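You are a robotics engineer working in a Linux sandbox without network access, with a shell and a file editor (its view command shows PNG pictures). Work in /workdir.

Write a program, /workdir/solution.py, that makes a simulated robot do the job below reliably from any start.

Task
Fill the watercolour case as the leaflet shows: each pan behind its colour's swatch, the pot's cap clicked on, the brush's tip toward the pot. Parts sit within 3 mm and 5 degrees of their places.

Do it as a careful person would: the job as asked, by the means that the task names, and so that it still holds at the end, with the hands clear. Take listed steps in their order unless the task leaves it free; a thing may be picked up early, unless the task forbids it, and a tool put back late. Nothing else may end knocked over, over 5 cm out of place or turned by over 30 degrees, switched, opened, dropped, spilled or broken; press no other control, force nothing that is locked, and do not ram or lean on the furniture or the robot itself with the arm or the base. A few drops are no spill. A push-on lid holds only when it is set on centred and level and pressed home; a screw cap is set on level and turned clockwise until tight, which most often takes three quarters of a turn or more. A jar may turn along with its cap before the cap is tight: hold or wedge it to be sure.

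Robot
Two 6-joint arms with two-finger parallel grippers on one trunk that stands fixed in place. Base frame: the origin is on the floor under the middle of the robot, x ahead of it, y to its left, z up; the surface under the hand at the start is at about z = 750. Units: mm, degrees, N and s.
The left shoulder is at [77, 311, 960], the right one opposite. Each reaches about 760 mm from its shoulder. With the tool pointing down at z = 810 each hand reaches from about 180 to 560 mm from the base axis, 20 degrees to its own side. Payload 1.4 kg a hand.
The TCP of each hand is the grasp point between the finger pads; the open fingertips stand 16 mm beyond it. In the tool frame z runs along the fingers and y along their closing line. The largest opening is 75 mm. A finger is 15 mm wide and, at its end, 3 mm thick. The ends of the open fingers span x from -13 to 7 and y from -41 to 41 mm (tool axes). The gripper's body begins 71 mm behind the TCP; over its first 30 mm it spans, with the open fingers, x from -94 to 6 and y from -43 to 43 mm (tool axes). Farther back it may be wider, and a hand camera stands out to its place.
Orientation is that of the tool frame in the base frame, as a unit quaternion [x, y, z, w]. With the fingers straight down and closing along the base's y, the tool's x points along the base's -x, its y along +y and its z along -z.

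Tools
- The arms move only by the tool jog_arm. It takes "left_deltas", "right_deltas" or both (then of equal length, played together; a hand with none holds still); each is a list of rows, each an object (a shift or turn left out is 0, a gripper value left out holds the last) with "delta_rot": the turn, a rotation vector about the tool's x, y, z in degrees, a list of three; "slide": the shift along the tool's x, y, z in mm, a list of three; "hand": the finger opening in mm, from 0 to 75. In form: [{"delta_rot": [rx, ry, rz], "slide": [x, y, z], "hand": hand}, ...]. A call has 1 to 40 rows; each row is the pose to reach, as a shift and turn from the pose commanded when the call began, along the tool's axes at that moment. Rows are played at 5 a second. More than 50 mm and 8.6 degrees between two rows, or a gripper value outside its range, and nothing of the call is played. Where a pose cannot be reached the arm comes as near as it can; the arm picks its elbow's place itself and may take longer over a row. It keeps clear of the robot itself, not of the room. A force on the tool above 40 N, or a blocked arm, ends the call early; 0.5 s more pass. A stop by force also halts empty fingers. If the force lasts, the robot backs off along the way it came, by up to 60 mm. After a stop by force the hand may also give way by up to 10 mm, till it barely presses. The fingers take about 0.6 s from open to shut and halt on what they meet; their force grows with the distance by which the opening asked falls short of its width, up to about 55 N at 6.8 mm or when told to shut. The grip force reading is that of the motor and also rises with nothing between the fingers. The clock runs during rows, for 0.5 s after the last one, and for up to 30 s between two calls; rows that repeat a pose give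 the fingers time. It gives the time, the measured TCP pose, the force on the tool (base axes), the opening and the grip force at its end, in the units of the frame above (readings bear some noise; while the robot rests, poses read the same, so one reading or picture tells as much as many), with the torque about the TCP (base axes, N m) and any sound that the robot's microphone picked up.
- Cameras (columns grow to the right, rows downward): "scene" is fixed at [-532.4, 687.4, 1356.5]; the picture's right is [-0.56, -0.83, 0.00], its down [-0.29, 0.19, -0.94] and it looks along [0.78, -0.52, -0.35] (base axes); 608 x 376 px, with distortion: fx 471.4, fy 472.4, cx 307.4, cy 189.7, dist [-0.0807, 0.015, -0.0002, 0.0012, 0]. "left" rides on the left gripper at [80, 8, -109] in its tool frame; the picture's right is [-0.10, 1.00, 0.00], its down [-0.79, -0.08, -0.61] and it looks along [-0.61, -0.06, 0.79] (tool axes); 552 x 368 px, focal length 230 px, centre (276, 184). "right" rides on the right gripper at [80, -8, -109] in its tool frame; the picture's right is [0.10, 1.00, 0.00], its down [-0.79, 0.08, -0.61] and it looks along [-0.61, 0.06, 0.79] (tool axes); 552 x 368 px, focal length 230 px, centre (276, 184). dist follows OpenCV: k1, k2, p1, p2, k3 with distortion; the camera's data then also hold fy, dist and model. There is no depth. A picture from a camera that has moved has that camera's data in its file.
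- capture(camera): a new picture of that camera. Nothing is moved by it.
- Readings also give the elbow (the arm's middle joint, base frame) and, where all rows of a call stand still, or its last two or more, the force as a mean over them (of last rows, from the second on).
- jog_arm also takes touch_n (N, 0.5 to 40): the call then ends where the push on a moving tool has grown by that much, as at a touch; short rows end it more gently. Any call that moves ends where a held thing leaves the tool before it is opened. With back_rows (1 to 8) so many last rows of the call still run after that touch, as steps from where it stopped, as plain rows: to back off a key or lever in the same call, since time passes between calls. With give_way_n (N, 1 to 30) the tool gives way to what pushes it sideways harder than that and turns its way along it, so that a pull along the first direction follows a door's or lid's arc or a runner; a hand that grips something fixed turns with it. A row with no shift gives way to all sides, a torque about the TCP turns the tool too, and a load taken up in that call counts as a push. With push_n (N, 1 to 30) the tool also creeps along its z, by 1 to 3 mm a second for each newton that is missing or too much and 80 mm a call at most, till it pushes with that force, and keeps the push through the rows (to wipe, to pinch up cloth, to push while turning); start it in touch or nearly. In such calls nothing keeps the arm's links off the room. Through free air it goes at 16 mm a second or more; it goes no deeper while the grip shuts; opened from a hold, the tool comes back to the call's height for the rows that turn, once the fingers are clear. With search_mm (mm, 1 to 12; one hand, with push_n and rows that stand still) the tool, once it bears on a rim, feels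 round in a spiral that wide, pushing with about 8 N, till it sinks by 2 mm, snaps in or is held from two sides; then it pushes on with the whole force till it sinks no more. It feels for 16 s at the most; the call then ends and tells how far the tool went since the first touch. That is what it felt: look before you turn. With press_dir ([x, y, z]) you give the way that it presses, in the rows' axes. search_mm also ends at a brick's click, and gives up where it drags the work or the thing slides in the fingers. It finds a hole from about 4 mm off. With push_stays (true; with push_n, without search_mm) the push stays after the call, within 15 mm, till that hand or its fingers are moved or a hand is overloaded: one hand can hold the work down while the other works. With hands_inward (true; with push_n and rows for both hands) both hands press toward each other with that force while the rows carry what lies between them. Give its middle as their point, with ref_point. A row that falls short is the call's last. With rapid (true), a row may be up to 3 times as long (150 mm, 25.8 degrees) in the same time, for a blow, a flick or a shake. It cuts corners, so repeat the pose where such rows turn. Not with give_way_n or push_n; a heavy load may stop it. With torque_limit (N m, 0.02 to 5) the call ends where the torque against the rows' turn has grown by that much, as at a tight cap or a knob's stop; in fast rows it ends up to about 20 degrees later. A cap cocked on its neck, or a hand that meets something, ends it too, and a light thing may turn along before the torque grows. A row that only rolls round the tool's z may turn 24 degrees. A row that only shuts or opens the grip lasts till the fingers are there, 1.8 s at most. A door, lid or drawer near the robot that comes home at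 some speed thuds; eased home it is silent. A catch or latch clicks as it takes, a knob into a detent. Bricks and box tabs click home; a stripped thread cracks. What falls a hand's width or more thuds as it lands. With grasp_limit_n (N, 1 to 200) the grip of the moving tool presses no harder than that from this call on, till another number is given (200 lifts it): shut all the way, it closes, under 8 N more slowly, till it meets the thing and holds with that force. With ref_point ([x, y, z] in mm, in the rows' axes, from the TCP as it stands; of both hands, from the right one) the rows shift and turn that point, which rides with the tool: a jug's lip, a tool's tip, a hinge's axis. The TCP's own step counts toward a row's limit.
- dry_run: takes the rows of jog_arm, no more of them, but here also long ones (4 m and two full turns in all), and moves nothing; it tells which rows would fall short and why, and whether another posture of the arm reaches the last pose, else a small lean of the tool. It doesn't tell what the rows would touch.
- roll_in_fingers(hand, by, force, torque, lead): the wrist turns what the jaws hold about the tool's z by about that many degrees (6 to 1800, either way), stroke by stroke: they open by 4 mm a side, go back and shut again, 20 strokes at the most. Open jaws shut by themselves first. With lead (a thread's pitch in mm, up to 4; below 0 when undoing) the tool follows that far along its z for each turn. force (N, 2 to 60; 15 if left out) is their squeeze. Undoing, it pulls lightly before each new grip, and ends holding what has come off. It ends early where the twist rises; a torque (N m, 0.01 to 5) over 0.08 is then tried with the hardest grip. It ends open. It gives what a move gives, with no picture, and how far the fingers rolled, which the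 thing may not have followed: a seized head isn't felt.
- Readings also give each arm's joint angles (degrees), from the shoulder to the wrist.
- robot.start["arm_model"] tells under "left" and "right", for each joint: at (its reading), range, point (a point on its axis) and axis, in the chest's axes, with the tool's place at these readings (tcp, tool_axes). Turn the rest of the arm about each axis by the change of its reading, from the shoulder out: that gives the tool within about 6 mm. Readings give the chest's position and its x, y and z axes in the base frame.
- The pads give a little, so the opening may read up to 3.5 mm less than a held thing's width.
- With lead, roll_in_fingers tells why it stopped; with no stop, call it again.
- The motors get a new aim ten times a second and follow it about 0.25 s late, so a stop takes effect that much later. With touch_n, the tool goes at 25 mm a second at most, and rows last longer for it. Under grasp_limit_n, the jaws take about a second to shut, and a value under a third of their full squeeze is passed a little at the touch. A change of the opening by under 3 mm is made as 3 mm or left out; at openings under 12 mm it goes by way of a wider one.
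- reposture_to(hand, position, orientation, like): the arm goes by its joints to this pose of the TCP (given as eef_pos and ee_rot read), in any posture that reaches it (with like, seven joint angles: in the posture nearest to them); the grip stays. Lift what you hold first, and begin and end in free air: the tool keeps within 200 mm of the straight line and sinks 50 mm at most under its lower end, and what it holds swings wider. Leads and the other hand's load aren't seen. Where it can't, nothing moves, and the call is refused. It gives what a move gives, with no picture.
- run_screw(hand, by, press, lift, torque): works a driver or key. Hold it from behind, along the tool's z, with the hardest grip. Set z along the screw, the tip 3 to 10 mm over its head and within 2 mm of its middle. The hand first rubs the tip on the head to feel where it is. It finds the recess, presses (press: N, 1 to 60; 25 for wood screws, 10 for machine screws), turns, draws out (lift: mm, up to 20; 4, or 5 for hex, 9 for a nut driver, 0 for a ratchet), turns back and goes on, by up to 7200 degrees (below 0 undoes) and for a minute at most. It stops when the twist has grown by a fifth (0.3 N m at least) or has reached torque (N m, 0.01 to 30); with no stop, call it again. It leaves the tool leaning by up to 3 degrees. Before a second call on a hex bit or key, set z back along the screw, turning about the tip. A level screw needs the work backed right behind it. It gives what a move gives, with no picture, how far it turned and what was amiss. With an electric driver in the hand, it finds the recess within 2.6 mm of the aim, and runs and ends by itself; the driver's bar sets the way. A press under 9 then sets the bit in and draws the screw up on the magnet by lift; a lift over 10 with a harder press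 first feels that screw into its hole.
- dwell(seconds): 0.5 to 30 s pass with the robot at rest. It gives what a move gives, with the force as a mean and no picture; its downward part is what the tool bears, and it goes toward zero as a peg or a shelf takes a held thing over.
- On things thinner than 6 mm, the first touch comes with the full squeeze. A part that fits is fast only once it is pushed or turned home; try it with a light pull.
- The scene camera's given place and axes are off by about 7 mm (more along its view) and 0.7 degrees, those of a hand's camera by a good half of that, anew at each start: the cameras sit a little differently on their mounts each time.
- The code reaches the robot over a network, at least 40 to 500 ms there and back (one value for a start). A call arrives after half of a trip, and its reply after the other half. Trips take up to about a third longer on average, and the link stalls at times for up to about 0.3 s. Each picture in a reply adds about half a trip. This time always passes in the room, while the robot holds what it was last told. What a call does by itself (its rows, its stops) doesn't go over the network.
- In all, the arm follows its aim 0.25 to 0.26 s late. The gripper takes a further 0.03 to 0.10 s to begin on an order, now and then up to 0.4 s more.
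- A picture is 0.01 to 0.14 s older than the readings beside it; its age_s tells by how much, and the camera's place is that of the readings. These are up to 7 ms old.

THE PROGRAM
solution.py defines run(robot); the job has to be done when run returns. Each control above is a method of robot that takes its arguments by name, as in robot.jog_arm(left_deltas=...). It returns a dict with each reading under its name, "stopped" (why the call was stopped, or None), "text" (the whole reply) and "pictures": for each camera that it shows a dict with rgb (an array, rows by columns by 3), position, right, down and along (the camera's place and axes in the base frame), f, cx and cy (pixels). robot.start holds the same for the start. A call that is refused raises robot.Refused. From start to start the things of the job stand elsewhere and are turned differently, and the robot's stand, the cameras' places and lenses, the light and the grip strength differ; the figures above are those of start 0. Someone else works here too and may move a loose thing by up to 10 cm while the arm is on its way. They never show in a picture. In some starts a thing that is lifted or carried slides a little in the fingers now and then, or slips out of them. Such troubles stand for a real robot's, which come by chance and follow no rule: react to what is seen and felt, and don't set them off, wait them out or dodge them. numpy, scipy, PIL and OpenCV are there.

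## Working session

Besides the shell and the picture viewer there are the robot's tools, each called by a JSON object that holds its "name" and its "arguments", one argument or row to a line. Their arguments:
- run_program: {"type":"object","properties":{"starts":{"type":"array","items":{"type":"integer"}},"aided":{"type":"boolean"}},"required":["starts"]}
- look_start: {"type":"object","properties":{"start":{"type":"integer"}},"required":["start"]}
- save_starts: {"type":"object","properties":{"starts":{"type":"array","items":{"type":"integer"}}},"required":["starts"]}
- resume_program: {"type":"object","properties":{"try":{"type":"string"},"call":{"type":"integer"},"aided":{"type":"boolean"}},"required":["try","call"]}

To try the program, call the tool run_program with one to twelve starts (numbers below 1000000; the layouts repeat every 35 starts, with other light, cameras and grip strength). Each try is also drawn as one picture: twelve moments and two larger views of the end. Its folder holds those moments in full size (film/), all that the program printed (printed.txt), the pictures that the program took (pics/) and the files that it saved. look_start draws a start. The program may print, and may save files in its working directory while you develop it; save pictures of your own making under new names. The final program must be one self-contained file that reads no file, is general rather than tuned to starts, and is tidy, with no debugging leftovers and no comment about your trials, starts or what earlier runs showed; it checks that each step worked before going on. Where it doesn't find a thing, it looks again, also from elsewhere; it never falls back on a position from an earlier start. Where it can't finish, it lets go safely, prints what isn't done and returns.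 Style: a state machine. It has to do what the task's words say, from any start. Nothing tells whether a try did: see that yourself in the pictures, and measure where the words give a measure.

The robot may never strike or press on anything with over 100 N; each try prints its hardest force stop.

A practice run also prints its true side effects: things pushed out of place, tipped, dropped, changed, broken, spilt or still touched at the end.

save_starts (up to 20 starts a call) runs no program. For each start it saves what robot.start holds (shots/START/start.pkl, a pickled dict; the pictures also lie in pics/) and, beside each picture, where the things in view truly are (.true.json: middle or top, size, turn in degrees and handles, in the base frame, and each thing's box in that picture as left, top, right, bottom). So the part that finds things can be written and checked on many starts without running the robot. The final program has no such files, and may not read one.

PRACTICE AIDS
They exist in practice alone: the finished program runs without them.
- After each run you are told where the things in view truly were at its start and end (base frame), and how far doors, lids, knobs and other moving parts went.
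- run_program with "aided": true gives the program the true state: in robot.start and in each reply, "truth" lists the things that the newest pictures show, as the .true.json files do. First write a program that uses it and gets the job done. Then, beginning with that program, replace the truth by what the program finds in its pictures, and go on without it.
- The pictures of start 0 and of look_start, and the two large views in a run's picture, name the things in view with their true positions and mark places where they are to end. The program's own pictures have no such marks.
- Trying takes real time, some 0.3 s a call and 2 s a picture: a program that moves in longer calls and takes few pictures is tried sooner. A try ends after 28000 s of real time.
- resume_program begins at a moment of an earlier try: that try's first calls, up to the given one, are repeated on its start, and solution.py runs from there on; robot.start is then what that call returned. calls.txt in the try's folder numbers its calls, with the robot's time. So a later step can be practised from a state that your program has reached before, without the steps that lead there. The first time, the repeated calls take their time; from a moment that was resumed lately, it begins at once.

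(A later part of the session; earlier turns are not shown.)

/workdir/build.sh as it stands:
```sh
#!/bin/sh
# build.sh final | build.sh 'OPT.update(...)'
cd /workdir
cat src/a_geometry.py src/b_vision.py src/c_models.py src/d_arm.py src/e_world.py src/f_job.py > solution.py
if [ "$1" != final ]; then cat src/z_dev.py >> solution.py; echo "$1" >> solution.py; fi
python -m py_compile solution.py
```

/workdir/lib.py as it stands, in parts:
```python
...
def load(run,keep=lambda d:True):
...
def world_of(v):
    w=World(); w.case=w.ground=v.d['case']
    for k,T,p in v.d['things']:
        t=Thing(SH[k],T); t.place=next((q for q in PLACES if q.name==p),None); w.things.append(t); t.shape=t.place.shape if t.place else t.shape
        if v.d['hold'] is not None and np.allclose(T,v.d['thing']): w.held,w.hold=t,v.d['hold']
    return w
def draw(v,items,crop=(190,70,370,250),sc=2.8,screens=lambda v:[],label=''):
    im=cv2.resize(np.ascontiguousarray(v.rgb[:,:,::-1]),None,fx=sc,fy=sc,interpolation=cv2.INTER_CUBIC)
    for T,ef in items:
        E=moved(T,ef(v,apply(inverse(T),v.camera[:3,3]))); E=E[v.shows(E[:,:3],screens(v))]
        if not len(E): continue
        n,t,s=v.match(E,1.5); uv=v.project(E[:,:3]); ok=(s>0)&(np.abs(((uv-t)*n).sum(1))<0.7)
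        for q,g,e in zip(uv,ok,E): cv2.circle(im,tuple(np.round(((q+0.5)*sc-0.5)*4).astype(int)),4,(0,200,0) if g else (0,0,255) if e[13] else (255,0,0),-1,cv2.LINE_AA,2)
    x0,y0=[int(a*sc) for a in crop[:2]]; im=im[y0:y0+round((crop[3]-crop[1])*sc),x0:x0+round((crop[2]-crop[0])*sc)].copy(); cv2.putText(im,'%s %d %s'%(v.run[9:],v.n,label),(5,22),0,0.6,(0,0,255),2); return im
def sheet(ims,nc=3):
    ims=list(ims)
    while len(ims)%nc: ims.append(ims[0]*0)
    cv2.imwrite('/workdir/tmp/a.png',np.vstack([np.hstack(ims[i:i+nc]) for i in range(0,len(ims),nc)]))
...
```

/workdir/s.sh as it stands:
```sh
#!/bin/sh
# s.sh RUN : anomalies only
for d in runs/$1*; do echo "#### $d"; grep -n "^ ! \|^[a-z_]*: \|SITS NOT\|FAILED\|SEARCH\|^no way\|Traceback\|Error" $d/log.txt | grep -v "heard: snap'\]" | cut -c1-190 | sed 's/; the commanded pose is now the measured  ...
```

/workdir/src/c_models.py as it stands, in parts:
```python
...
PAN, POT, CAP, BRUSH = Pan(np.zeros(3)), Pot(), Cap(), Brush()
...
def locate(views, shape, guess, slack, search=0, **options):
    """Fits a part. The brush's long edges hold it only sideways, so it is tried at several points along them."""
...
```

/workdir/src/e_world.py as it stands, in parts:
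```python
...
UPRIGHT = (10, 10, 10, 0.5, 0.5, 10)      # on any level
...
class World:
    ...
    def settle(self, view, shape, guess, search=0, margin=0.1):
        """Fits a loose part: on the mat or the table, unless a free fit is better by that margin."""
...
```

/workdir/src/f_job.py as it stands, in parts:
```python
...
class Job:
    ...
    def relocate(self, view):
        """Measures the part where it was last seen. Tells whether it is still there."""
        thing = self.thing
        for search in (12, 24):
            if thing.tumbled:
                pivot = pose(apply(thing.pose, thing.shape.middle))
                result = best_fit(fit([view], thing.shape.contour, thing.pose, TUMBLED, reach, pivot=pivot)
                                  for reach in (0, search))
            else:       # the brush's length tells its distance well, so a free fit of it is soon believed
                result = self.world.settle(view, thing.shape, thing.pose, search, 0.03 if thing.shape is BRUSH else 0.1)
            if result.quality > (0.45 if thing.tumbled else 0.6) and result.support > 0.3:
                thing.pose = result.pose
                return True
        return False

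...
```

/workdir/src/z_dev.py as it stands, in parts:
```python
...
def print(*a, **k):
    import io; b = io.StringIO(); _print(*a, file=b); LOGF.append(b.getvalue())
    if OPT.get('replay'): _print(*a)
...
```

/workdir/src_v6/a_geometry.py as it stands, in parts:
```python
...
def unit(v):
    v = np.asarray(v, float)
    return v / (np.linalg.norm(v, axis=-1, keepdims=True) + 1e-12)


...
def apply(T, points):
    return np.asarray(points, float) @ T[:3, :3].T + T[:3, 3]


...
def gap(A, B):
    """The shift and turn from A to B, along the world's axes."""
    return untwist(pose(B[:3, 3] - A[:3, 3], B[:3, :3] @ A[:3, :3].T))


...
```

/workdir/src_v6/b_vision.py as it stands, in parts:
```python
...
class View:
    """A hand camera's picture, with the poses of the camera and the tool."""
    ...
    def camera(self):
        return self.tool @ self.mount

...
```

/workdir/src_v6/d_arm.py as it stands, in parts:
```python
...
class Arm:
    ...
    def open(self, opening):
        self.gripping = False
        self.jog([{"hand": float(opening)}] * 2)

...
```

```bash
cd /workdir; ./s.sh 041; awk '/water pot/{f=1} f' runs/041_start507/log.txt | grep -n -A45 -m1 "== PLAN water pot" | cut -c1-165; ./build.sh "OPT.update(far=('water','pot','purple','red'), only=('purple','red','pot'))"
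```

```text
#### runs/041_start507
228:== PLAN water pot right cost 5.1 pitch 34 open 54  cpu 2.9
229-== PICK water pot #452 t 793.3
230-   #456 none q0.92 s0.10 reloc [96.1 -223.2 -9.0 43.7] t0 q1.00/0.69 fz-9.0 miss [-0.3 -0.5 43.9] err[0.1 -1.2 -0.9]
231-   #458 none q0.96 s0.05 reloc [96.0 -223.1 -8.4 43.7] t0 q1.00/0.73 fz-8.4 miss [0.1 1.2 17.1] err[0.0 -1.1 -0.3]
232-   #460 none q0.95 s0.04 reloc [95.3 -222.8 -8.7 43.7] t0 q1.00/0.76 fz-8.7 miss [2.2 0.0 -0.9] err[-0.8 -0.8 -0.6]
233-   #462 none q0.95 s0.04 reloc [95.8 -223.0 -7.7 43.7] t0 q1.00/0.74 fz-7.7 miss [-2.1 -0.7 -1.8] err[-0.3 -1.0 0.4]
234-   #464 none q0.95 s0.04 reloc [95.8 -223.6 -8.4 43.7] t1 q0.99/0.73 fz-8.4 miss [1.6 -0.6 0.2] err[-0.4 -1.5 -0.3]
235-   #466 none q0.95 s0.04 hold [1.0 2.0 0.0] q1.00/0.71 w 38.9 err[-0.5 -1.0 -0.4]
236-== PUT water pot #467 t 825.6
237-   #469 A2.1 q0.96 s0.34 hold [1.2 2.0 -0.3] q1.00/0.78 at [-1.4 3.3 29.9 0.2 0.4 0.7] err[-0.6 0.0 0.0]
238-   #471 A0.7 q0.95 s0.30 hold [1.0 2.0 -0.1] q1.00/0.84 at [-0.2 -0.1 14.5 -0.2 0.0 -0.3] err[-0.5 -0.2 0.6]
239-   #473 A0.4 q0.94 s0.27 hold [1.1 1.5 0.5] q0.88/0.75 at [0.3 -0.2 1.1 0.0 -0.5 -0.3] err[-1.2 -0.4 0.2]
240-== CHECK water pot #476 t 840.6
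241-   #477 A2.8 q0.95 s0.35 sits water pot [0.2 -0.2 0.0 0.1 0.0 0.0] q1.00/0.87 seated 0.87 askew 0.88 err[-1.1 0.6 0.1]
242-== PLAN pot cap right cost 5.4 pitch 34 open 57  cpu 3.5
243-== PICK pot cap #477 t 840.6
244-   #479 none q0.95 s0.02 reloc [89.8 -301.9 -9.5 131.8] t0 q0.87/0.76 fz-9.7 miss [3.6 -0.3 45.6] err[-0.2 -1.9 -0.9]
245-   #481 none q0.38 s0.00 reloc [88.7 -301.9 -10.5 131.8] t0 q0.85/0.65 fz-10.6 miss [-0.1 -0.9 16.0] err[-1.3 -1.8 -1.9]
246-   #483 none q0.00 s0.00 reloc [89.7 -303.0 -9.4 131.8] t0 q0.80/0.55 fz-9.5 miss [0.6 -1.5 -0.1] err[-0.2 -3.0 -0.8]
247-   #485 none q0.00 s0.00 hold [1.0 -0.3 -0.2] q0.64/0.49 w 42.0 err[-0.1 -2.7 -0.6]
248-== PUT pot cap #486 t 859.5
249-   #488 A1.8 q0.83 s0.62 hold [0.9 -0.3 0.1] q0.79/0.64 at [0.0 0.6 19.9 0.3 -0.1 -0.5] err[-0.1 1.2 -0.5]
250-   #490 A0.9 q0.82 s0.61 hold [0.9 -0.2 0.2] q0.70/0.58 at [-0.3 0.0 12.0 0.0 -0.3 -0.1] err[-0.5 1.6 -0.4]
251-   #492 A1.3 q0.80 s0.58 hold [1.0 -0.3 0.1] q0.77/0.62 at [1.0 0.9 0.6 0.0 -0.3 0.2] err[-0.2 1.5 -0.8]
252-== PRESS pot cap #495 t 875.2
253-   #496 A0.9 q0.86 s0.64 reloc [27.2 -100.7 36.4 -0.1] t0 q0.89/0.81 fz36.3 err[0.2 1.3 -1.0]
254-   push 8 [582.3 -106.8 829.8] lean 27 [2.5, 0.8, 8.8]
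255-   push 14 [582.3 -107.3 828.2] lean 27 [-2.3, -0.9, 14.2]
256- ! #502 t=893.3 ['heard: snap']
257-   push 20 [581.3 -107.3 825.4] lean 28 [-7.0, -2.7, 20.2]
258-== CHECK pot cap #504 t 897.1
259-   #505 A0.7 q0.96 s0.46 sits pot cap [0.2 0.2 -0.2 0.0 0.1 0.0] q1.00/0.84 seated 0.84 askew 0.91 err[-1.1 0.0 0.4]
260-== PLAN brush left cost 1.5 pitch 4 open 24  -26.0 32.0 48.0 cpu 3.2
261-== PICK brush #505 t 897.1
262-   #509 none q0.76 s0.03 reloc [100.4 259.0 9.7 -90.3] t0 q0.99/0.92 fz9.8 miss [5.4 -1.7 42.5] err[0.4 2.0 0.3] TILT90
263-   #511 none q0.00 s0.00 reloc [100.3 260.7 10.3 -90.2] t0 q0.97/0.85 fz10.4 miss [1.6 0.0 15.6] err[0.3 3.7 0.9] TILT90
264-   #513 none q0.00 s0.00 reloc [100.1 260.7 10.1 -90.1] t0 q0.97/0.80 fz10.1 miss [0.9 -1.0 1.0] err[0.1 3.7 0.7] TILT90
265-   #515 none q0.00 s0.00 hold [0.7 0.8 -0.1] q0.97/0.83 w 8.8 err[-0.8 3.6 0.0] TILT90
266-== PUT brush #516 t 925.9
267-   #518 A1.9 q0.84 s0.32 hold [0.8 0.8 -0.1] q0.96/0.82 at [-1.0 -1.7 23.2 0.1 0.1 -0.5] err[0.0 -0.3 0.2] TILT90
268-   #520 A0.5 q0.85 s0.27 hold [0.7 0.8 -0.1] q0.91/0.75 at [0.1 -0.5 14.4 -0.1 -0.2 0.0] err[0.1 0.0 0.4] TILT90
269-== CHECK brush #526 t 945.0
270-   #531 A1.4 q0.95 s0.51 sits brush [-1.7 0.8 0.1 0.0 0.0 -0.2] q0.92/0.74 seated 0.78 askew 0.65 err[0.8 0.2 0.1] TILT90
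271-== REVIEW brush #531 t 960.7
272-   #533 A0.5 q0.97 s0.70
273-   #538 A2.2 q0.95 s0.67
```

{"name": "run_program", "arguments": {
  "starts": [526,547,550],
  "aided": true
}}

```text
start 526: the program ran to its end; ended at 441 s after 248 calls; force stops 0; side effects: none; picture: runs/042_start526/film.png
truly, at the start (base frame, mm): yellow paint pan middle [570.0, -195.0, 769.0], turned -93.0 degrees; beige paint pan middle [490.0, 262.0, 769.0], turned -89.0 degrees; orange paint pan middle [493.0, -348.0, 769.0], turned 13.0 degrees; red paint pan middle [570.0, 329.0, 769.0], turned -83.0 degrees; pink paint pan middle [490.0, 195.0, 769.0], turned -100.0 degrees; purple paint pan middle [570.0, -262.0, 769.0], turned -82.0 degrees; blue paint pan middle [570.0, 262.0, 769.0], turned -94.0 degrees; teal paint pan middle [570.0, -329.0, 769.0], turned -92.0 degrees; green paint pan middle [490.0, -195.0, 769.0], turned -88.0 degrees; brown paint pan middle [570.0, 195.0, 769.0], turned -84.0 degrees; grey paint pan middle [490.0, -262.0, 769.0], turned -98.0 degrees; black paint pan middle [490.0, 329.0, 769.0], turned -99.0 degrees; water pot middle [660.0, -215.0, 782.0], turned -90.0 degrees; mop brush middle [670.0, 257.0, 778.0], turned 54.0 degrees; pot cap middle [660.0, -300.0, 767.0], turned -90.0 degrees; blue t-shirt middle [442.0, 791.0, 760.0], its own corners (two of the hem, then the upper outer ends) [[242.0, 942.0, 752.0], [265.0, 630.0, 752.0], [555.0, 579.0, 754.0], [539.0, 964.0, 751.0]], the middle of its top edge [550.0, 791.0, 752.0], 56% lying open
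truly, at the end (base frame, mm): yellow paint pan middle [570.0, -195.0, 769.0], turned -93.0 degrees; beige paint pan middle [490.0, 262.0, 769.0], turned -89.0 degrees; orange paint pan middle [493.0, -348.0, 769.0], turned 13.0 degrees; red paint pan middle [594.0, 16.0, 777.0], turned -90.0 degrees; pink paint pan middle [490.0, 195.0, 769.0], turned -100.0 degrees; purple paint pan middle [594.0, -48.0, 777.0], turned -90.0 degrees; blue paint pan middle [570.0, 262.0, 769.0], turned -94.0 degrees; teal paint pan middle [570.0, -329.0, 769.0], turned -92.0 degrees; green paint pan middle [490.0, -195.0, 769.0], turned -88.0 degrees; brown paint pan middle [570.0, 195.0, 769.0], turned -84.0 degrees; grey paint pan middle [490.0, -262.0, 769.0], turned -98.0 degrees; black paint pan middle [490.0, 329.0, 769.0], turned -99.0 degrees; water pot middle [597.0, -101.0, 790.0], turned -178.0 degrees; mop brush middle [670.0, 257.0, 778.0], turned 24.0 degrees; pot cap middle [597.0, -101.0, 811.0], turned -111.0 degrees
Not done: yellow pan, beige pan, orange pan, pink pan, blue pan, teal pan, green pan, brown pan, grey pan, black pan, brush
calls 248 pics 98 cpu 120 troubles 0

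start 547: the program ran to its end; ended at 518 s after 259 calls; force stops 0; side effects: none; picture: runs/042_start547/film.png
truly, at the start (base frame, mm): yellow paint pan middle [570.0, -245.0, 769.0], turned -93.0 degrees; beige paint pan middle [490.0, 212.0, 769.0], turned -89.0 degrees; orange paint pan middle [488.0, -364.0, 769.0], turned -55.0 degrees; red paint pan middle [570.0, 279.0, 769.0], turned -83.0 degrees; pink paint pan middle [490.0, 145.0, 769.0], turned -100.0 degrees; purple paint pan middle [570.0, -312.0, 769.0], turned -82.0 degrees; blue paint pan middle [575.0, 224.0, 769.0], turned -116.0 degrees; teal paint pan middle [570.0, -379.0, 769.0], turned -92.0 degrees; green paint pan middle [497.0, -225.0, 769.0], turned -81.0 degrees; brown paint pan middle [570.0, 145.0, 769.0], turned -84.0 degrees; grey paint pan middle [490.0, -312.0, 769.0], turned -98.0 degrees; black paint pan middle [490.0, 279.0, 769.0], turned -99.0 degrees; water pot middle [660.0, -265.0, 782.0], turned -90.0 degrees; mop brush middle [670.0, 207.0, 778.0], turned 53.0 degrees; pot cap middle [660.0, -350.0, 767.0], turned -90.0 degrees; blue t-shirt middle [442.0, 741.0, 760.0], its own corners (two of the hem, then the upper outer ends) [[242.0, 892.0, 752.0], [265.0, 580.0, 752.0], [555.0, 529.0, 754.0], [539.0, 914.0, 751.0]], the middle of its top edge [550.0, 741.0, 752.0], 56% lying open
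truly, at the end (base frame, mm): yellow paint pan middle [570.0, -245.0, 769.0], turned -93.0 degrees; beige paint pan middle [490.0, 212.0, 769.0], turned -89.0 degrees; orange paint pan middle [488.0, -364.0, 769.0], turned -55.0 degrees; red paint pan middle [594.0, -33.0, 777.0], turned -90.0 degrees; pink paint pan middle [490.0, 145.0, 769.0], turned -100.0 degrees; purple paint pan middle [594.0, -98.0, 777.0], turned -90.0 degrees; blue paint pan middle [575.0, 224.0, 769.0], turned -116.0 degrees; teal paint pan middle [570.0, -379.0, 769.0], turned -92.0 degrees; green paint pan middle [497.0, -225.0, 769.0], turned -81.0 degrees; brown paint pan middle [570.0, 145.0, 769.0], turned -84.0 degrees; grey paint pan middle [490.0, -312.0, 769.0], turned -98.0 degrees; black paint pan middle [490.0, 279.0, 769.0], turned -99.0 degrees; water pot middle [596.0, -151.0, 790.0], turned -72.0 degrees; mop brush middle [670.0, 207.0, 778.0], turned 41.0 degrees; pot cap middle [596.0, -151.0, 811.0], turned -142.0 degrees; blue t-shirt middle [442.0, 741.0, 760.0], its own corners (two of the hem, then the upper outer ends) [[242.0, 892.0, 752.0], [265.0, 580.0, 752.0], [555.0, 529.0, 754.0], [539.0, 914.0, 751.0]], the middle of its top edge [550.0, 741.0, 752.0], 56% lying open
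Not done: yellow pan, beige pan, orange pan, pink pan, blue pan, teal pan, green pan, brown pan, grey pan, black pan, brush
calls 259 pics 104 cpu 60 troubles 0

start 550: the program ran to its end; ended at 443 s after 231 calls; force stops 0; side effects: none; picture: runs/042_start550/film.png
truly, at the start (base frame, mm): yellow paint pan middle [570.0, -195.0, 769.0], turned -93.0 degrees; beige paint pan middle [490.0, 262.0, 769.0], turned -89.0 degrees; orange paint pan middle [490.0, -329.0, 769.0], turned -87.0 degrees; red paint pan middle [570.0, 329.0, 769.0], turned -83.0 degrees; pink paint pan middle [490.0, 195.0, 769.0], turned -100.0 degrees; blue paint pan middle [570.0, 262.0, 769.0], turned -94.0 degrees; teal paint pan middle [570.0, -329.0, 769.0], turned -92.0 degrees; green paint pan middle [490.0, -195.0, 769.0], turned -88.0 degrees; brown paint pan middle [570.0, 195.0, 769.0], turned -84.0 degrees; grey paint pan middle [490.0, -262.0, 769.0], turned -98.0 degrees; black paint pan middle [490.0, 329.0, 769.0], turned -99.0 degrees; water pot middle [673.0, -198.0, 782.0], turned 135.0 degrees; mop brush middle [670.0, 257.0, 778.0], turned 55.0 degrees; pot cap middle [660.0, -300.0, 767.0], turned -90.0 degrees; blue t-shirt middle [442.0, 791.0, 760.0], its own corners (two of the hem, then the upper outer ends) [[242.0, 942.0, 752.0], [265.0, 630.0, 752.0], [555.0, 579.0, 754.0], [539.0, 964.0, 751.0]], the middle of its top edge [550.0, 791.0, 752.0], 56% lying open
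truly, at the end (base frame, mm): yellow paint pan middle [570.0, -195.0, 769.0], turned -93.0 degrees; beige paint pan middle [490.0, 262.0, 769.0], turned -89.0 degrees; orange paint pan middle [490.0, -329.0, 769.0], turned -87.0 degrees; red paint pan middle [594.0, 17.0, 777.0], turned -90.0 degrees; pink paint pan middle [490.0, 195.0, 769.0], turned -100.0 degrees; purple paint pan middle [594.0, -48.0, 777.0], turned -90.0 degrees; blue paint pan middle [570.0, 262.0, 769.0], turned -94.0 degrees; teal paint pan middle [570.0, -329.0, 769.0], turned -92.0 degrees; green paint pan middle [490.0, -195.0, 769.0], turned -88.0 degrees; brown paint pan middle [570.0, 195.0, 769.0], turned -84.0 degrees; grey paint pan middle [490.0, -262.0, 769.0], turned -98.0 degrees; black paint pan middle [490.0, 329.0, 769.0], turned -99.0 degrees; water pot middle [596.0, -101.0, 790.0], turned -171.0 degrees; mop brush middle [670.0, 257.0, 778.0], turned 11.0 degrees; pot cap middle [596.0, -101.0, 811.0], turned -90.0 degrees
Not done: yellow pan, beige pan, orange pan, pink pan, blue pan, teal pan, green pan, brown pan, grey pan, black pan, brush
calls 231 pics 89 cpu 56 troubles 0
```

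```bash
cd /workdir; ./s.sh 042 | cut -c1-170; for s in 526 547 550; do grep -h "== PLAN" runs/042_start$s/log.txt | grep SPARE | cut -c1-70; done; grep -h -A7 "PLAN \(water pot\|pot cap\).*SPARE" runs/042_start{526,547}/log.txt | grep -v "^==" | cut -c1-135; cat >> src/z_dev.py <<'E'
_init = Job.__init__
def init_(self, robot):
    if 'arm_model' not in robot.start:
        old = pickle.load(open('/workdir/runs/041_start507/rec.pkl', 'rb'))[0]; robot.start = {**old, **robot.start}; print('resumed without arm_model')
    _init(self, robot)
Job.__init__ = init_
E
./build.sh "OPT.update(only=('pot',))"
```

```text
#### runs/042_start526
101:   #159 none q0.89 s0.04 RELOC FAILED [90.1 -301.4 -8.6 168.8] t0 q0.00/0.00 fz-8.6 miss [-2.2 0.4 45.6] err[-54.9 56.6 0.0]
102:pick: the part is not where it was
104:== SEARCH pot cap #160 t 256.4
106: ! searched pot cap [144 -358 -9 0 0 29] true ([715.0, -358.0, 767.0], -89.0, 0) err[-1.3 0.1 0.0]
119:   #185 none q0.79 s0.09 RELOC FAILED [-161.0 7.8 -18.5 0.0] t0 q0.98/0.70 fz-18.7 miss [-0.6 1.4 0.5] err[0.0 -0.2 0.1]
120:pick: the part has gone
122:== SEARCH pot cap #186 t 329.2
124: ! searched pot cap [-161 8 -19 0 0 24] true ([409.0, 8.0, 757.0], -102.0, 0) err[0.0 -0.2 0.0]
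#### runs/042_start547
44:   #61 none q0.70 s0.16 RELOC FAILED [-159.4 49.6 -18.9 -0.4] t0 q1.00/0.94 fz-18.7 miss [-4.6 -1.7 46.0] err[46.5 -85.4 -0.3]
45:pick: the part is not where it was
122:   #196 A1.5 q0.85 s0.16 RELOC FAILED [-156.4 51.4 -18.0 0.2] t0 q1.00/0.73 fz-18.3 miss [0.7 2.9 15.3] err[-0.4 1.4 0.6]
123:pick: the part has gone
125:== SEARCH pot cap #197 t 375.7
127: ! searched pot cap [-155 50 -19 0 0 29] true ([414.0, 0.0, 757.0], -110.0, 0) err[0.7 0.0 0.0]
132:   #205 none q0.53 s0.09 RELOC FAILED [-158.5 52.8 -18.2 29.3] t0 q0.73/0.52 fz-18.1 miss [1.3 0.9 1.0] err[-2.5 2.8 0.4]
133:pick: the part has gone
135:== SEARCH pot cap #206 t 396.3
137: ! searched pot cap [-156 50 -19 0 0 48] true ([414.0, 0.0, 757.0], -110.0, 0) err[0.5 -0.3 0.0]
#### runs/042_start550
107:   #173 none q0.76 s0.08 RELOC FAILED [-158.2 -8.8 -17.7 0.0] t0 q0.63/0.58 fz-17.4 miss [-0.1 -0.1 0.4] err[-0.1 0.1 0.9]
108:pick: the part has gone
110:== SEARCH pot cap #174 t 321.6
112: ! searched pot cap [-157 -9 -19 0 0 26] true ([412.0, -9.0, 757.0], -79.0, 0) err[0.9 0.2 0.0]
== PLAN red pan left cost 5.2 pitch 39 open 41 SPARE t0>0 w27 cpu 0.5
== PLAN purple pan right cost 5.2 pitch 39 open 41 SPARE t0>0 w27 cpu 
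== PLAN water pot right cost 5.9 pitch 44 open 54 SPARE t0>0 w40 cpu 4
== PLAN pot cap right cost 6.4 pitch 44 open 57 SPARE t0>0 w43 cpu 6.5
== PLAN pot cap right cost 7.7 pitch 48 open 57 SPARE t0>0 w43 cpu 65.
== PLAN red pan left cost 5.2 pitch 39 open 41 SPARE t0>0 w27 cpu 0.5
== PLAN purple pan right cost 5.2 pitch 39 open 41 SPARE t0>0 w27 cpu 
== PLAN water pot right cost 5.9 pitch 44 open 54 SPARE t0>0 w40 cpu 3
== PLAN pot cap right cost 6.4 pitch 44 open 57 SPARE t0>0 w43 cpu 6.2
== PLAN red pan left cost 5.2 pitch 39 open 41 SPARE t0>0 w27 cpu 1.2
== PLAN purple pan right cost 5.2 pitch 39 open 41 SPARE t0>0 w27 cpu 
== PLAN water pot right cost 5.9 pitch 44 open 54 SPARE t0>0 w40 cpu 5
== PLAN pot cap right cost 6.4 pitch 44 open 57 SPARE t0>0 w43 cpu 4.8
   #124 A0.9 q0.91 s0.14 reloc [90.7 -216.0 -8.3 12.5] t0 q0.98/0.75 fz-8.3 miss [-2.4 0.5 44.0] err[0.7 -1.0 -0.2]
   #126 none q0.85 s0.08 reloc [89.8 -214.6 -8.4 12.5] t0 q0.95/0.76 fz-8.4 miss [3.3 0.2 17.0] err[-0.2 0.3 -0.3]
   #128 none q0.84 s0.07 reloc [90.0 -214.7 -8.7 12.5] t0 q0.89/0.73 fz-8.7 miss [-0.3 0.2 1.5] err[0.0 0.2 -0.6]
   #130 A1.2 q0.82 s0.07 hold [-1.0 0.1 -0.1] q0.85/0.68 w 38.9 err[1.5 -0.3 -0.1]
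   #138 A2.8 q0.79 s0.20 reloc [-158.2 6.7 -18.9 -0.4] t0 q0.96/0.74 fz-18.9 err[1.8 1.7 0.2]
--
   #159 none q0.89 s0.04 RELOC FAILED [90.1 -301.4 -8.6 168.8] t0 q0.00/0.00 fz-8.6 miss [-2.2 0.4 45.6] err[-54.9 56.6 0.0]
pick: the part is not where it was
   #162 A2.1 q0.70 s0.52
 ! searched pot cap [144 -358 -9 0 0 29] true ([715.0, -358.0, 767.0], -89.0, 0) err[-1.3 0.1 0.0]
   #164 none q0.00 s0.00 reloc [146.0 -355.9 -8.9 28.9] t0 q1.00/0.89 fz-8.9 miss [-2.6 2.1 46.5] err[1.0 2.1 -0.3]
   #166 none q0.00 s0.00 reloc [145.8 -355.8 -8.8 28.9] t0 q1.00/0.86 fz-8.8 miss [2.1 -0.2 18.0] err[0.8 2.2 -0.2]
   #168 none q0.00 s0.00 reloc [145.8 -355.9 -8.5 28.9] t0 q0.93/0.78 fz-8.5 miss [0.3 -0.1 -0.7] err[0.8 2.2 0.1]
   #170 none q0.00 s0.00 hold [1.2 -1.0 -0.1] q0.72/0.62 w 41.6 err[1.7 2.3 -0.4]
   #179 A0.3 q0.80 s0.11 reloc [-159.9 7.7 -18.4 0.0] t0 q0.83/0.73 fz-18.3 err[1.1 -0.3 0.2]
--
   #134 none q0.65 s0.22 reloc [90.2 -214.9 -9.3 27.1] t0 q0.98/0.63 fz-9.3 miss [-1.2 -0.5 45.2] err[0.3 0.2 -1.2]
   #136 none q0.53 s0.08 reloc [88.8 -215.1 -9.4 27.1] t1 q0.92/0.63 fz-9.3 miss [5.9 1.9 17.1] err[-1.0 0.1 -1.3]
   #138 none q0.34 s0.04 reloc [88.3 -215.0 -9.0 27.1] t1 q0.76/0.63 fz-9.0 miss [0.1 0.5 -0.4] err[-1.5 0.2 -0.9]
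   #140 none q0.40 s0.04 hold [-0.8 -3.4 0.1] q0.66/0.54 w 39.3 err[-1.2 0.1 -0.3]
   #148 none q0.61 s0.11 reloc [-162.1 51.2 -15.8 -0.2] t0 q0.83/0.54 fz-15.8 err[-3.1 3.2 3.3]
--
   #177 none q0.88 s0.04 reloc [89.4 -300.7 -8.9 5.0] t1 q1.00/0.74 fz-9.1 miss [-0.7 0.3 43.7] err[-0.6 -0.6 -0.3]
   #179 none q0.74 s0.02 reloc [88.9 -300.9 -7.7 5.1] t1 q0.95/0.68 fz-7.7 miss [3.8 1.8 16.0] err[-1.1 -0.8 0.9]
   #181 none q0.65 s0.02 reloc [88.1 -300.4 -8.7 5.0] t1 q0.80/0.65 fz-8.7 miss [-0.3 -0.7 1.5] err[-1.9 -0.3 -0.1]
   #183 none q0.62 s0.02 hold [-0.1 0.6 -0.3] q0.73/0.62 w 42.0 err[-2.8 -0.2 0.4]
   #192 none q0.74 s0.08 reloc [-157.7 53.2 -16.2 0.2] t1 q0.83/0.61 fz-16.0 err[-1.6 3.2 2.4]
```

```bash
cd /workdir; cat > tmp/capt.py <<'E'
exec(open('/workdir/lib.py').read())
ims=[]
for run,ns in (('042_start526',(183,185)),('042_start547',(196,205)),('042_start550',(171,173))):
    V=load(run,lambda d:d['n'] in ns)
    for n,v in V.items():
        T=v.d['thing']; w=world_of(v)
        out=[]
        for s in (0,12,24):
            f=locate([v],CAP,T,UPRIGHT,s); r=w.settle(v,CAP,T,s); out.append('s%d free %.2f/%.2f %s final %.2f/%.2f'%(s,f.quality,f.support,gap(T,f.pose)[:3].round(1),r.quality,r.support))
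        print(run[9:],n,'slant %.2f'%unit(v.camera[:3,3]-apply(T,Z*9))[2],*out,sep=' | ')
        ims.append(draw(v,[(T,CAP.edges)],crop=(190,70,370,220),sc=2.4,screens=View.hand))
sheet(ims)
E
OMP_NUM_THREADS=1 python tmp/capt.py
```

```text
526 | 183 | slant 0.50 | s0 free 0.98/0.98 [-0.3  1.1 -0.4] final 0.98/0.98 | s12 free 0.98/0.98 [-0.3  1.1 -0.4] final 0.98/0.98 | s24 free 0.98/0.98 [-0.3  1.1 -0.4] final 0.98/0.98
526 | 185 | slant 0.45 | s0 free 0.56/0.56 [ 0.1  0.  -0.1] final 0.56/0.56 | s12 free 0.56/0.56 [ 0.1  0.  -0.1] final 0.56/0.56 | s24 free 0.56/0.56 [ 0.1  0.  -0.1] final 0.56/0.56
547 | 196 | slant 0.56 | s0 free 0.57/0.57 [-0.2 -2.1 -0.3] final 0.57/0.57 | s12 free 0.57/0.57 [-0.2 -2.1 -0.3] final 0.57/0.57 | s24 free 0.57/0.57 [-0.2 -2.1 -0.3] final 0.57/0.57
547 | 205 | slant 0.52 | s0 free 0.54/0.54 [ 2.  -1.4  0.1] final 0.52/0.52 | s12 free 0.54/0.54 [ 2.  -1.4  0.1] final 0.52/0.52 | s24 free 0.54/0.54 [ 2.  -1.4  0.1] final 0.52/0.52
550 | 171 | slant 0.48 | s0 free 0.63/0.63 [-0.3  0.3 -0.2] final 0.63/0.63 | s12 free 0.63/0.63 [-0.3  0.3 -0.2] final 0.63/0.63 | s24 free 0.63/0.63 [-0.3  0.3 -0.2] final 0.63/0.63
550 | 173 | slant 0.43 | s0 free 0.57/0.57 [-0.   0.1  0.3] final 0.57/0.57 | s12 free 0.57/0.57 [-0.   0.1  0.3] final 0.57/0.57 | s24 free 0.57/0.57 [-0.   0.1  0.3] final 0.57/0.57
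```

View /workdir/tmp/a.png

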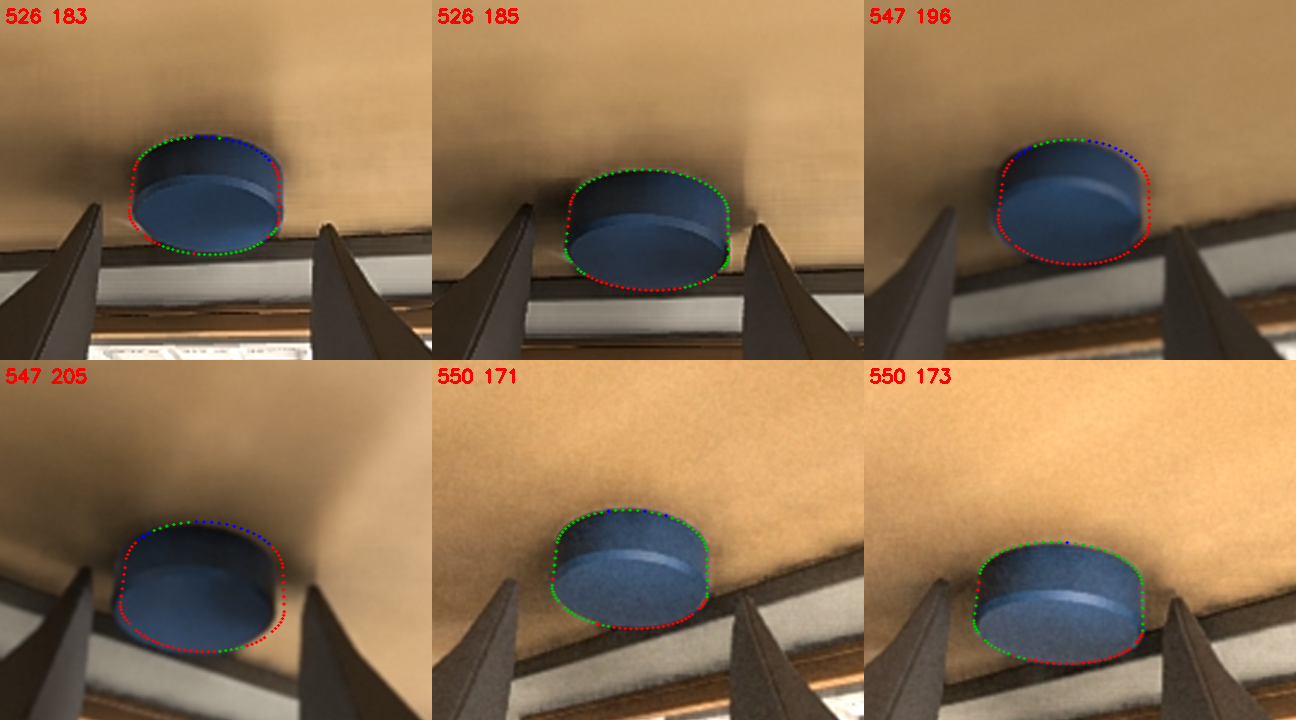

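```bash
cd /workdir; python - <<'E'
def sub(f,a,b):
    s=open('src/'+f).read(); assert s.count(a)==1,(f,a,s.count(a)); open('src/'+f,'w').write(s.replace(a,b))
sub('f_job.py','if result.quality > (0.45 if thing.tumbled else 0.6) and','if result.quality > (0.45 if thing.tumbled or thing.shape is CAP else 0.6) and')
E
./build.sh "OPT.update(only=('pot',))"; awk 'length>120' src/[a-f]_*.py | wc -l
```

```text
0
```

{"name": "resume_program", "arguments": {
  "try": "040_start507",
  "call": 427,
  "aided": true
}}

```text
start 507: the program ran to its end; ended at 1131 s after 165 calls; force stops 0; side effects: none; picture: runs/043_start507/film.png
truly, at the start (base frame, mm): yellow paint pan middle [570.0, -195.0, 769.0], turned -93.0 degrees; beige paint pan middle [480.0, 258.0, 769.0], turned -165.0 degrees; orange paint pan middle [490.0, -329.0, 769.0], turned -87.0 degrees; red paint pan middle [561.0, 330.0, 769.0], turned -159.0 degrees; pink paint pan middle [490.0, 195.0, 769.0], turned -100.0 degrees; purple paint pan middle [570.0, -262.0, 769.0], turned -82.0 degrees; blue paint pan middle [577.0, 269.0, 769.0], turned 148.0 degrees; teal paint pan middle [570.0, -329.0, 769.0], turned -92.0 degrees; green paint pan middle [490.0, -195.0, 769.0], turned -88.0 degrees; brown paint pan middle [570.0, 195.0, 769.0], turned -84.0 degrees; grey paint pan middle [490.0, -262.0, 769.0], turned -98.0 degrees; black paint pan middle [490.0, 329.0, 769.0], turned -99.0 degrees; water pot middle [666.0, -222.0, 782.0], turned 177.0 degrees; mop brush middle [670.0, 257.0, 778.0], turned 55.0 degrees; pot cap middle [660.0, -300.0, 767.0], turned -90.0 degrees
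truly, at the end (base frame, mm): yellow paint pan middle [595.0, 113.0, 777.0], turned -90.0 degrees; beige paint pan middle [595.0, 81.0, 777.0], turned -90.0 degrees; orange paint pan middle [595.0, 49.0, 777.0], turned -90.0 degrees; red paint pan middle [595.0, 17.0, 777.0], turned -90.0 degrees; pink paint pan middle [594.0, -15.0, 777.0], turned -90.0 degrees; purple paint pan middle [594.0, -47.0, 777.0], turned -90.0 degrees; blue paint pan middle [525.0, 113.0, 777.0], turned 90.0 degrees; teal paint pan middle [525.0, 81.0, 777.0], turned -90.0 degrees; green paint pan middle [525.0, 49.0, 777.0], turned -90.0 degrees; brown paint pan middle [524.0, 17.0, 777.0], turned -90.0 degrees; grey paint pan middle [525.0, -15.0, 777.0], turned -90.0 degrees; black paint pan middle [524.0, -48.0, 777.0], turned -90.0 degrees; water pot middle [597.0, -101.0, 790.0], turned 146.0 degrees; mop brush middle [670.0, 257.0, 778.0], turned 11.0 degrees; pot cap middle [597.0, -101.0, 811.0], turned -96.0 degrees
Not done: yellow pan, beige pan, orange pan, red pan, pink pan, purple pan, blue pan, teal pan, green pan, brown pan, grey pan, black pan, brush
calls 165 pics 65 cpu 89 troubles 0
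```

```bash
cd /workdir; grep -A40 -m1 "^   water pot" runs/043_start507/log.txt | cut -c1-150 | grep -v "^   push" | head -34; ./s.sh 043 | cut -c1-150
```

```text
   water pot [ 143.7 -161.4   -8.6   53.9] n3 c0.00
   pot cap [  90.9 -300.    -8.6  140.5] n4 c0.00
   brush [100.9 258.2   9.4 -90.2] n1 c0.00
   things 3
== PLAN water pot right cost 6.6 pitch 48 open 54 SPARE t0>0 w40 cpu 60.2
== PICK water pot #44 t 854.2
   #46 none q0.80 s0.07 reloc [143.9 -161.0 -7.1 53.9] t0 q0.91/0.63 fz-7.1 miss [-1.8 -0.6 44.1] 
   #48 none q0.93 s0.07 reloc [144.1 -163.2 -7.3 53.8] t0 q0.86/0.61 fz-7.3 miss [3.2 -2.3 16.6] 
   #50 none q0.75 s0.04 reloc [145.9 -163.1 -7.4 53.9] t0 q0.72/0.58 fz-7.4 miss [-3.1 -0.6 0.3] 
   #52 none q0.82 s0.05 reloc [145.9 -163.4 -7.3 53.8] t0 q0.74/0.64 fz-7.3 miss [-0.3 1.0 0.4] 
   #54 none q0.75 s0.04 hold [-2.3 -1.9 0.7] q0.68/0.58 w 38.7 
== SET_ASIDE water pot #55 t 901.9
   #62 none q0.52 s0.12 reloc [-157.3 7.7 -17.4 -0.1] t0 q0.94/0.62 fz-17.4 err[-0.4 1.8 1.7]
== PLAN water pot right cost 3.9 pitch 29 open 54  cpu 2.8
== PICK water pot #62 t 915.6
   #65 A2.2 q0.87 s0.28 reloc [-156.7 5.0 -18.9 -0.1] t0 q1.00/0.68 fz-19.8 miss [0.9 3.3 46.7] err[0.3 -1.0 0.2]
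   #67 A1.9 q0.81 s0.22 reloc [-155.0 4.4 -19.0 -0.1] t0 q0.85/0.69 fz-21.0 miss [0.8 -0.8 14.9] err[2.0 -1.6 0.1]
   #69 A1.0 q0.81 s0.23 reloc [-154.1 4.0 -19.4 -0.1] t0 q0.74/0.55 fz-21.8 miss [0.0 -0.6 -1.7] err[2.8 -2.0 -0.3]
   #71 A0.6 q0.80 s0.23 reloc [-153.5 2.5 -19.0 -0.1] t0 q0.78/0.53 fz-22.1 miss [1.1 1.3 -2.7] err[3.5 -3.5 0.1]
   #73 none q0.77 s0.21 reloc [-157.3 7.0 -22.1 -0.1] t1 q0.90/0.76 fz-22.3 miss [-2.8 0.2 5.9] err[-0.4 0.7 -3.0]
pick: something is in the fingers' way
== RECOVER water pot #73 t 937.2
== SEARCH water pot #74 t 940.2
   #78 A0.7 q0.76 s0.55
   #80 A0.7 q0.73 s0.53
 ! searched water pot [-157 5 -19 0 0 20] true ([413.0, 5.0, 771.0], 167.0, 0) err[0.5 -0.6 0.5]
== PLAN water pot right cost 3.9 pitch 29 open 54  cpu 3.1
== PICK water pot #80 t 957.7
   #85 none q0.61 s0.31 reloc [-156.3 6.9 -18.6 20.2] t1 q1.00/0.71 fz-18.3 miss [0.8 4.0 45.7] err[0.4 0.7 0.5]
   #87 none q0.64 s0.23 reloc [-156.5 6.3 -18.4 20.2] t0 q1.00/0.77 fz-18.4 miss [-0.6 -1.5 14.6] err[0.3 0.1 0.7]
   #89 none q0.73 s0.19 reloc [-156.8 6.7 -18.3 20.2] t1 q0.95/0.74 fz-18.3 miss [1.1 0.4 0.6] err[0.0 0.5 0.8]
   #91 none q0.76 s0.20 hold [0.8 1.0 0.1] q0.95/0.69 w 38.7 err[0.1 0.2 -0.1]
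== PUT water pot #92 t 986.9
   #94 A0.8 q0.93 s0.28 hold [1.0 1.0 -0.1] q0.96/0.78 at [-0.1 1.4 27.0 0.0 0.0 0.1] err[0.6 -0.7 -0.9]
#### runs/043_start507
53:pick: something is in the fingers' way
55:== SEARCH water pot #74 t 940.2
58: ! searched water pot [-157 5 -19 0 0 20] true ([413.0, 5.0, 771.0], 167.0, 0) err[0.5 -0.6 0.5]
```

```bash
cd /workdir; cp -r src src_v7; ./build.sh final; cp solution.py tmp/solution_final_v7.py; awk 'length>120' solution.py | wc -l; grep -n -i "truth\|pickle\|open(\|OPT\b\|debug\|PITCHES" solution.py | cut -c1-140; diff -r src_v6 src -x z_dev.py | grep -c '^[<>]'
```

```text
0
525:    pitches = (6, 12, 18, 24, 29, 34, 39)         # how far the hand may lean
526:    far_pitches = (44, 48)                        # these reach farther, but see too little to steer into a place
562:    pitches, far_pitches = (6, 12, 18, 24, 29, 34), (39, 43)
620:    def grips(self, pitches):
621:        return ([grip_at(Z * 11.8, self.width, pitch) for pitch in pitches]
622:                + [grip_at(Z * 8, 40, pitch, 90, cost=2) for pitch in pitches])
699:    def grips(self, pitches):
700:        return [grip_at(Z * 24, self.width, pitch) for pitch in pitches]
743:    def grips(self, pitches):
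744:        return [grip_at(Z * (2.5 + 4.8 * np.sin(pitch * RAD)), self.width, pitch) for pitch in pitches]
752:    pitches, far_pitches = (4, 14, 24, 30), (38,)
781:    def grips(self, pitches):
784:                for x in (-70, -36, -26, -8, 14) for pitch in pitches for yaw in (0, 180)]
1040:    def open(self, opening):
1057:            self.open(opening)
1606:            fitting = [grip for grip in shape.grips(shape.pitches) if grip.width == shape.width]
1607:            fetching = shape.grips(shape.far_pitches if far else shape.pitches)
1727:        arm.open(arm.opening + (3.2 if self.thing.is_like(PAN) else 7))
1902:            arm.open(min(75, arm.opening + 4))
43
```

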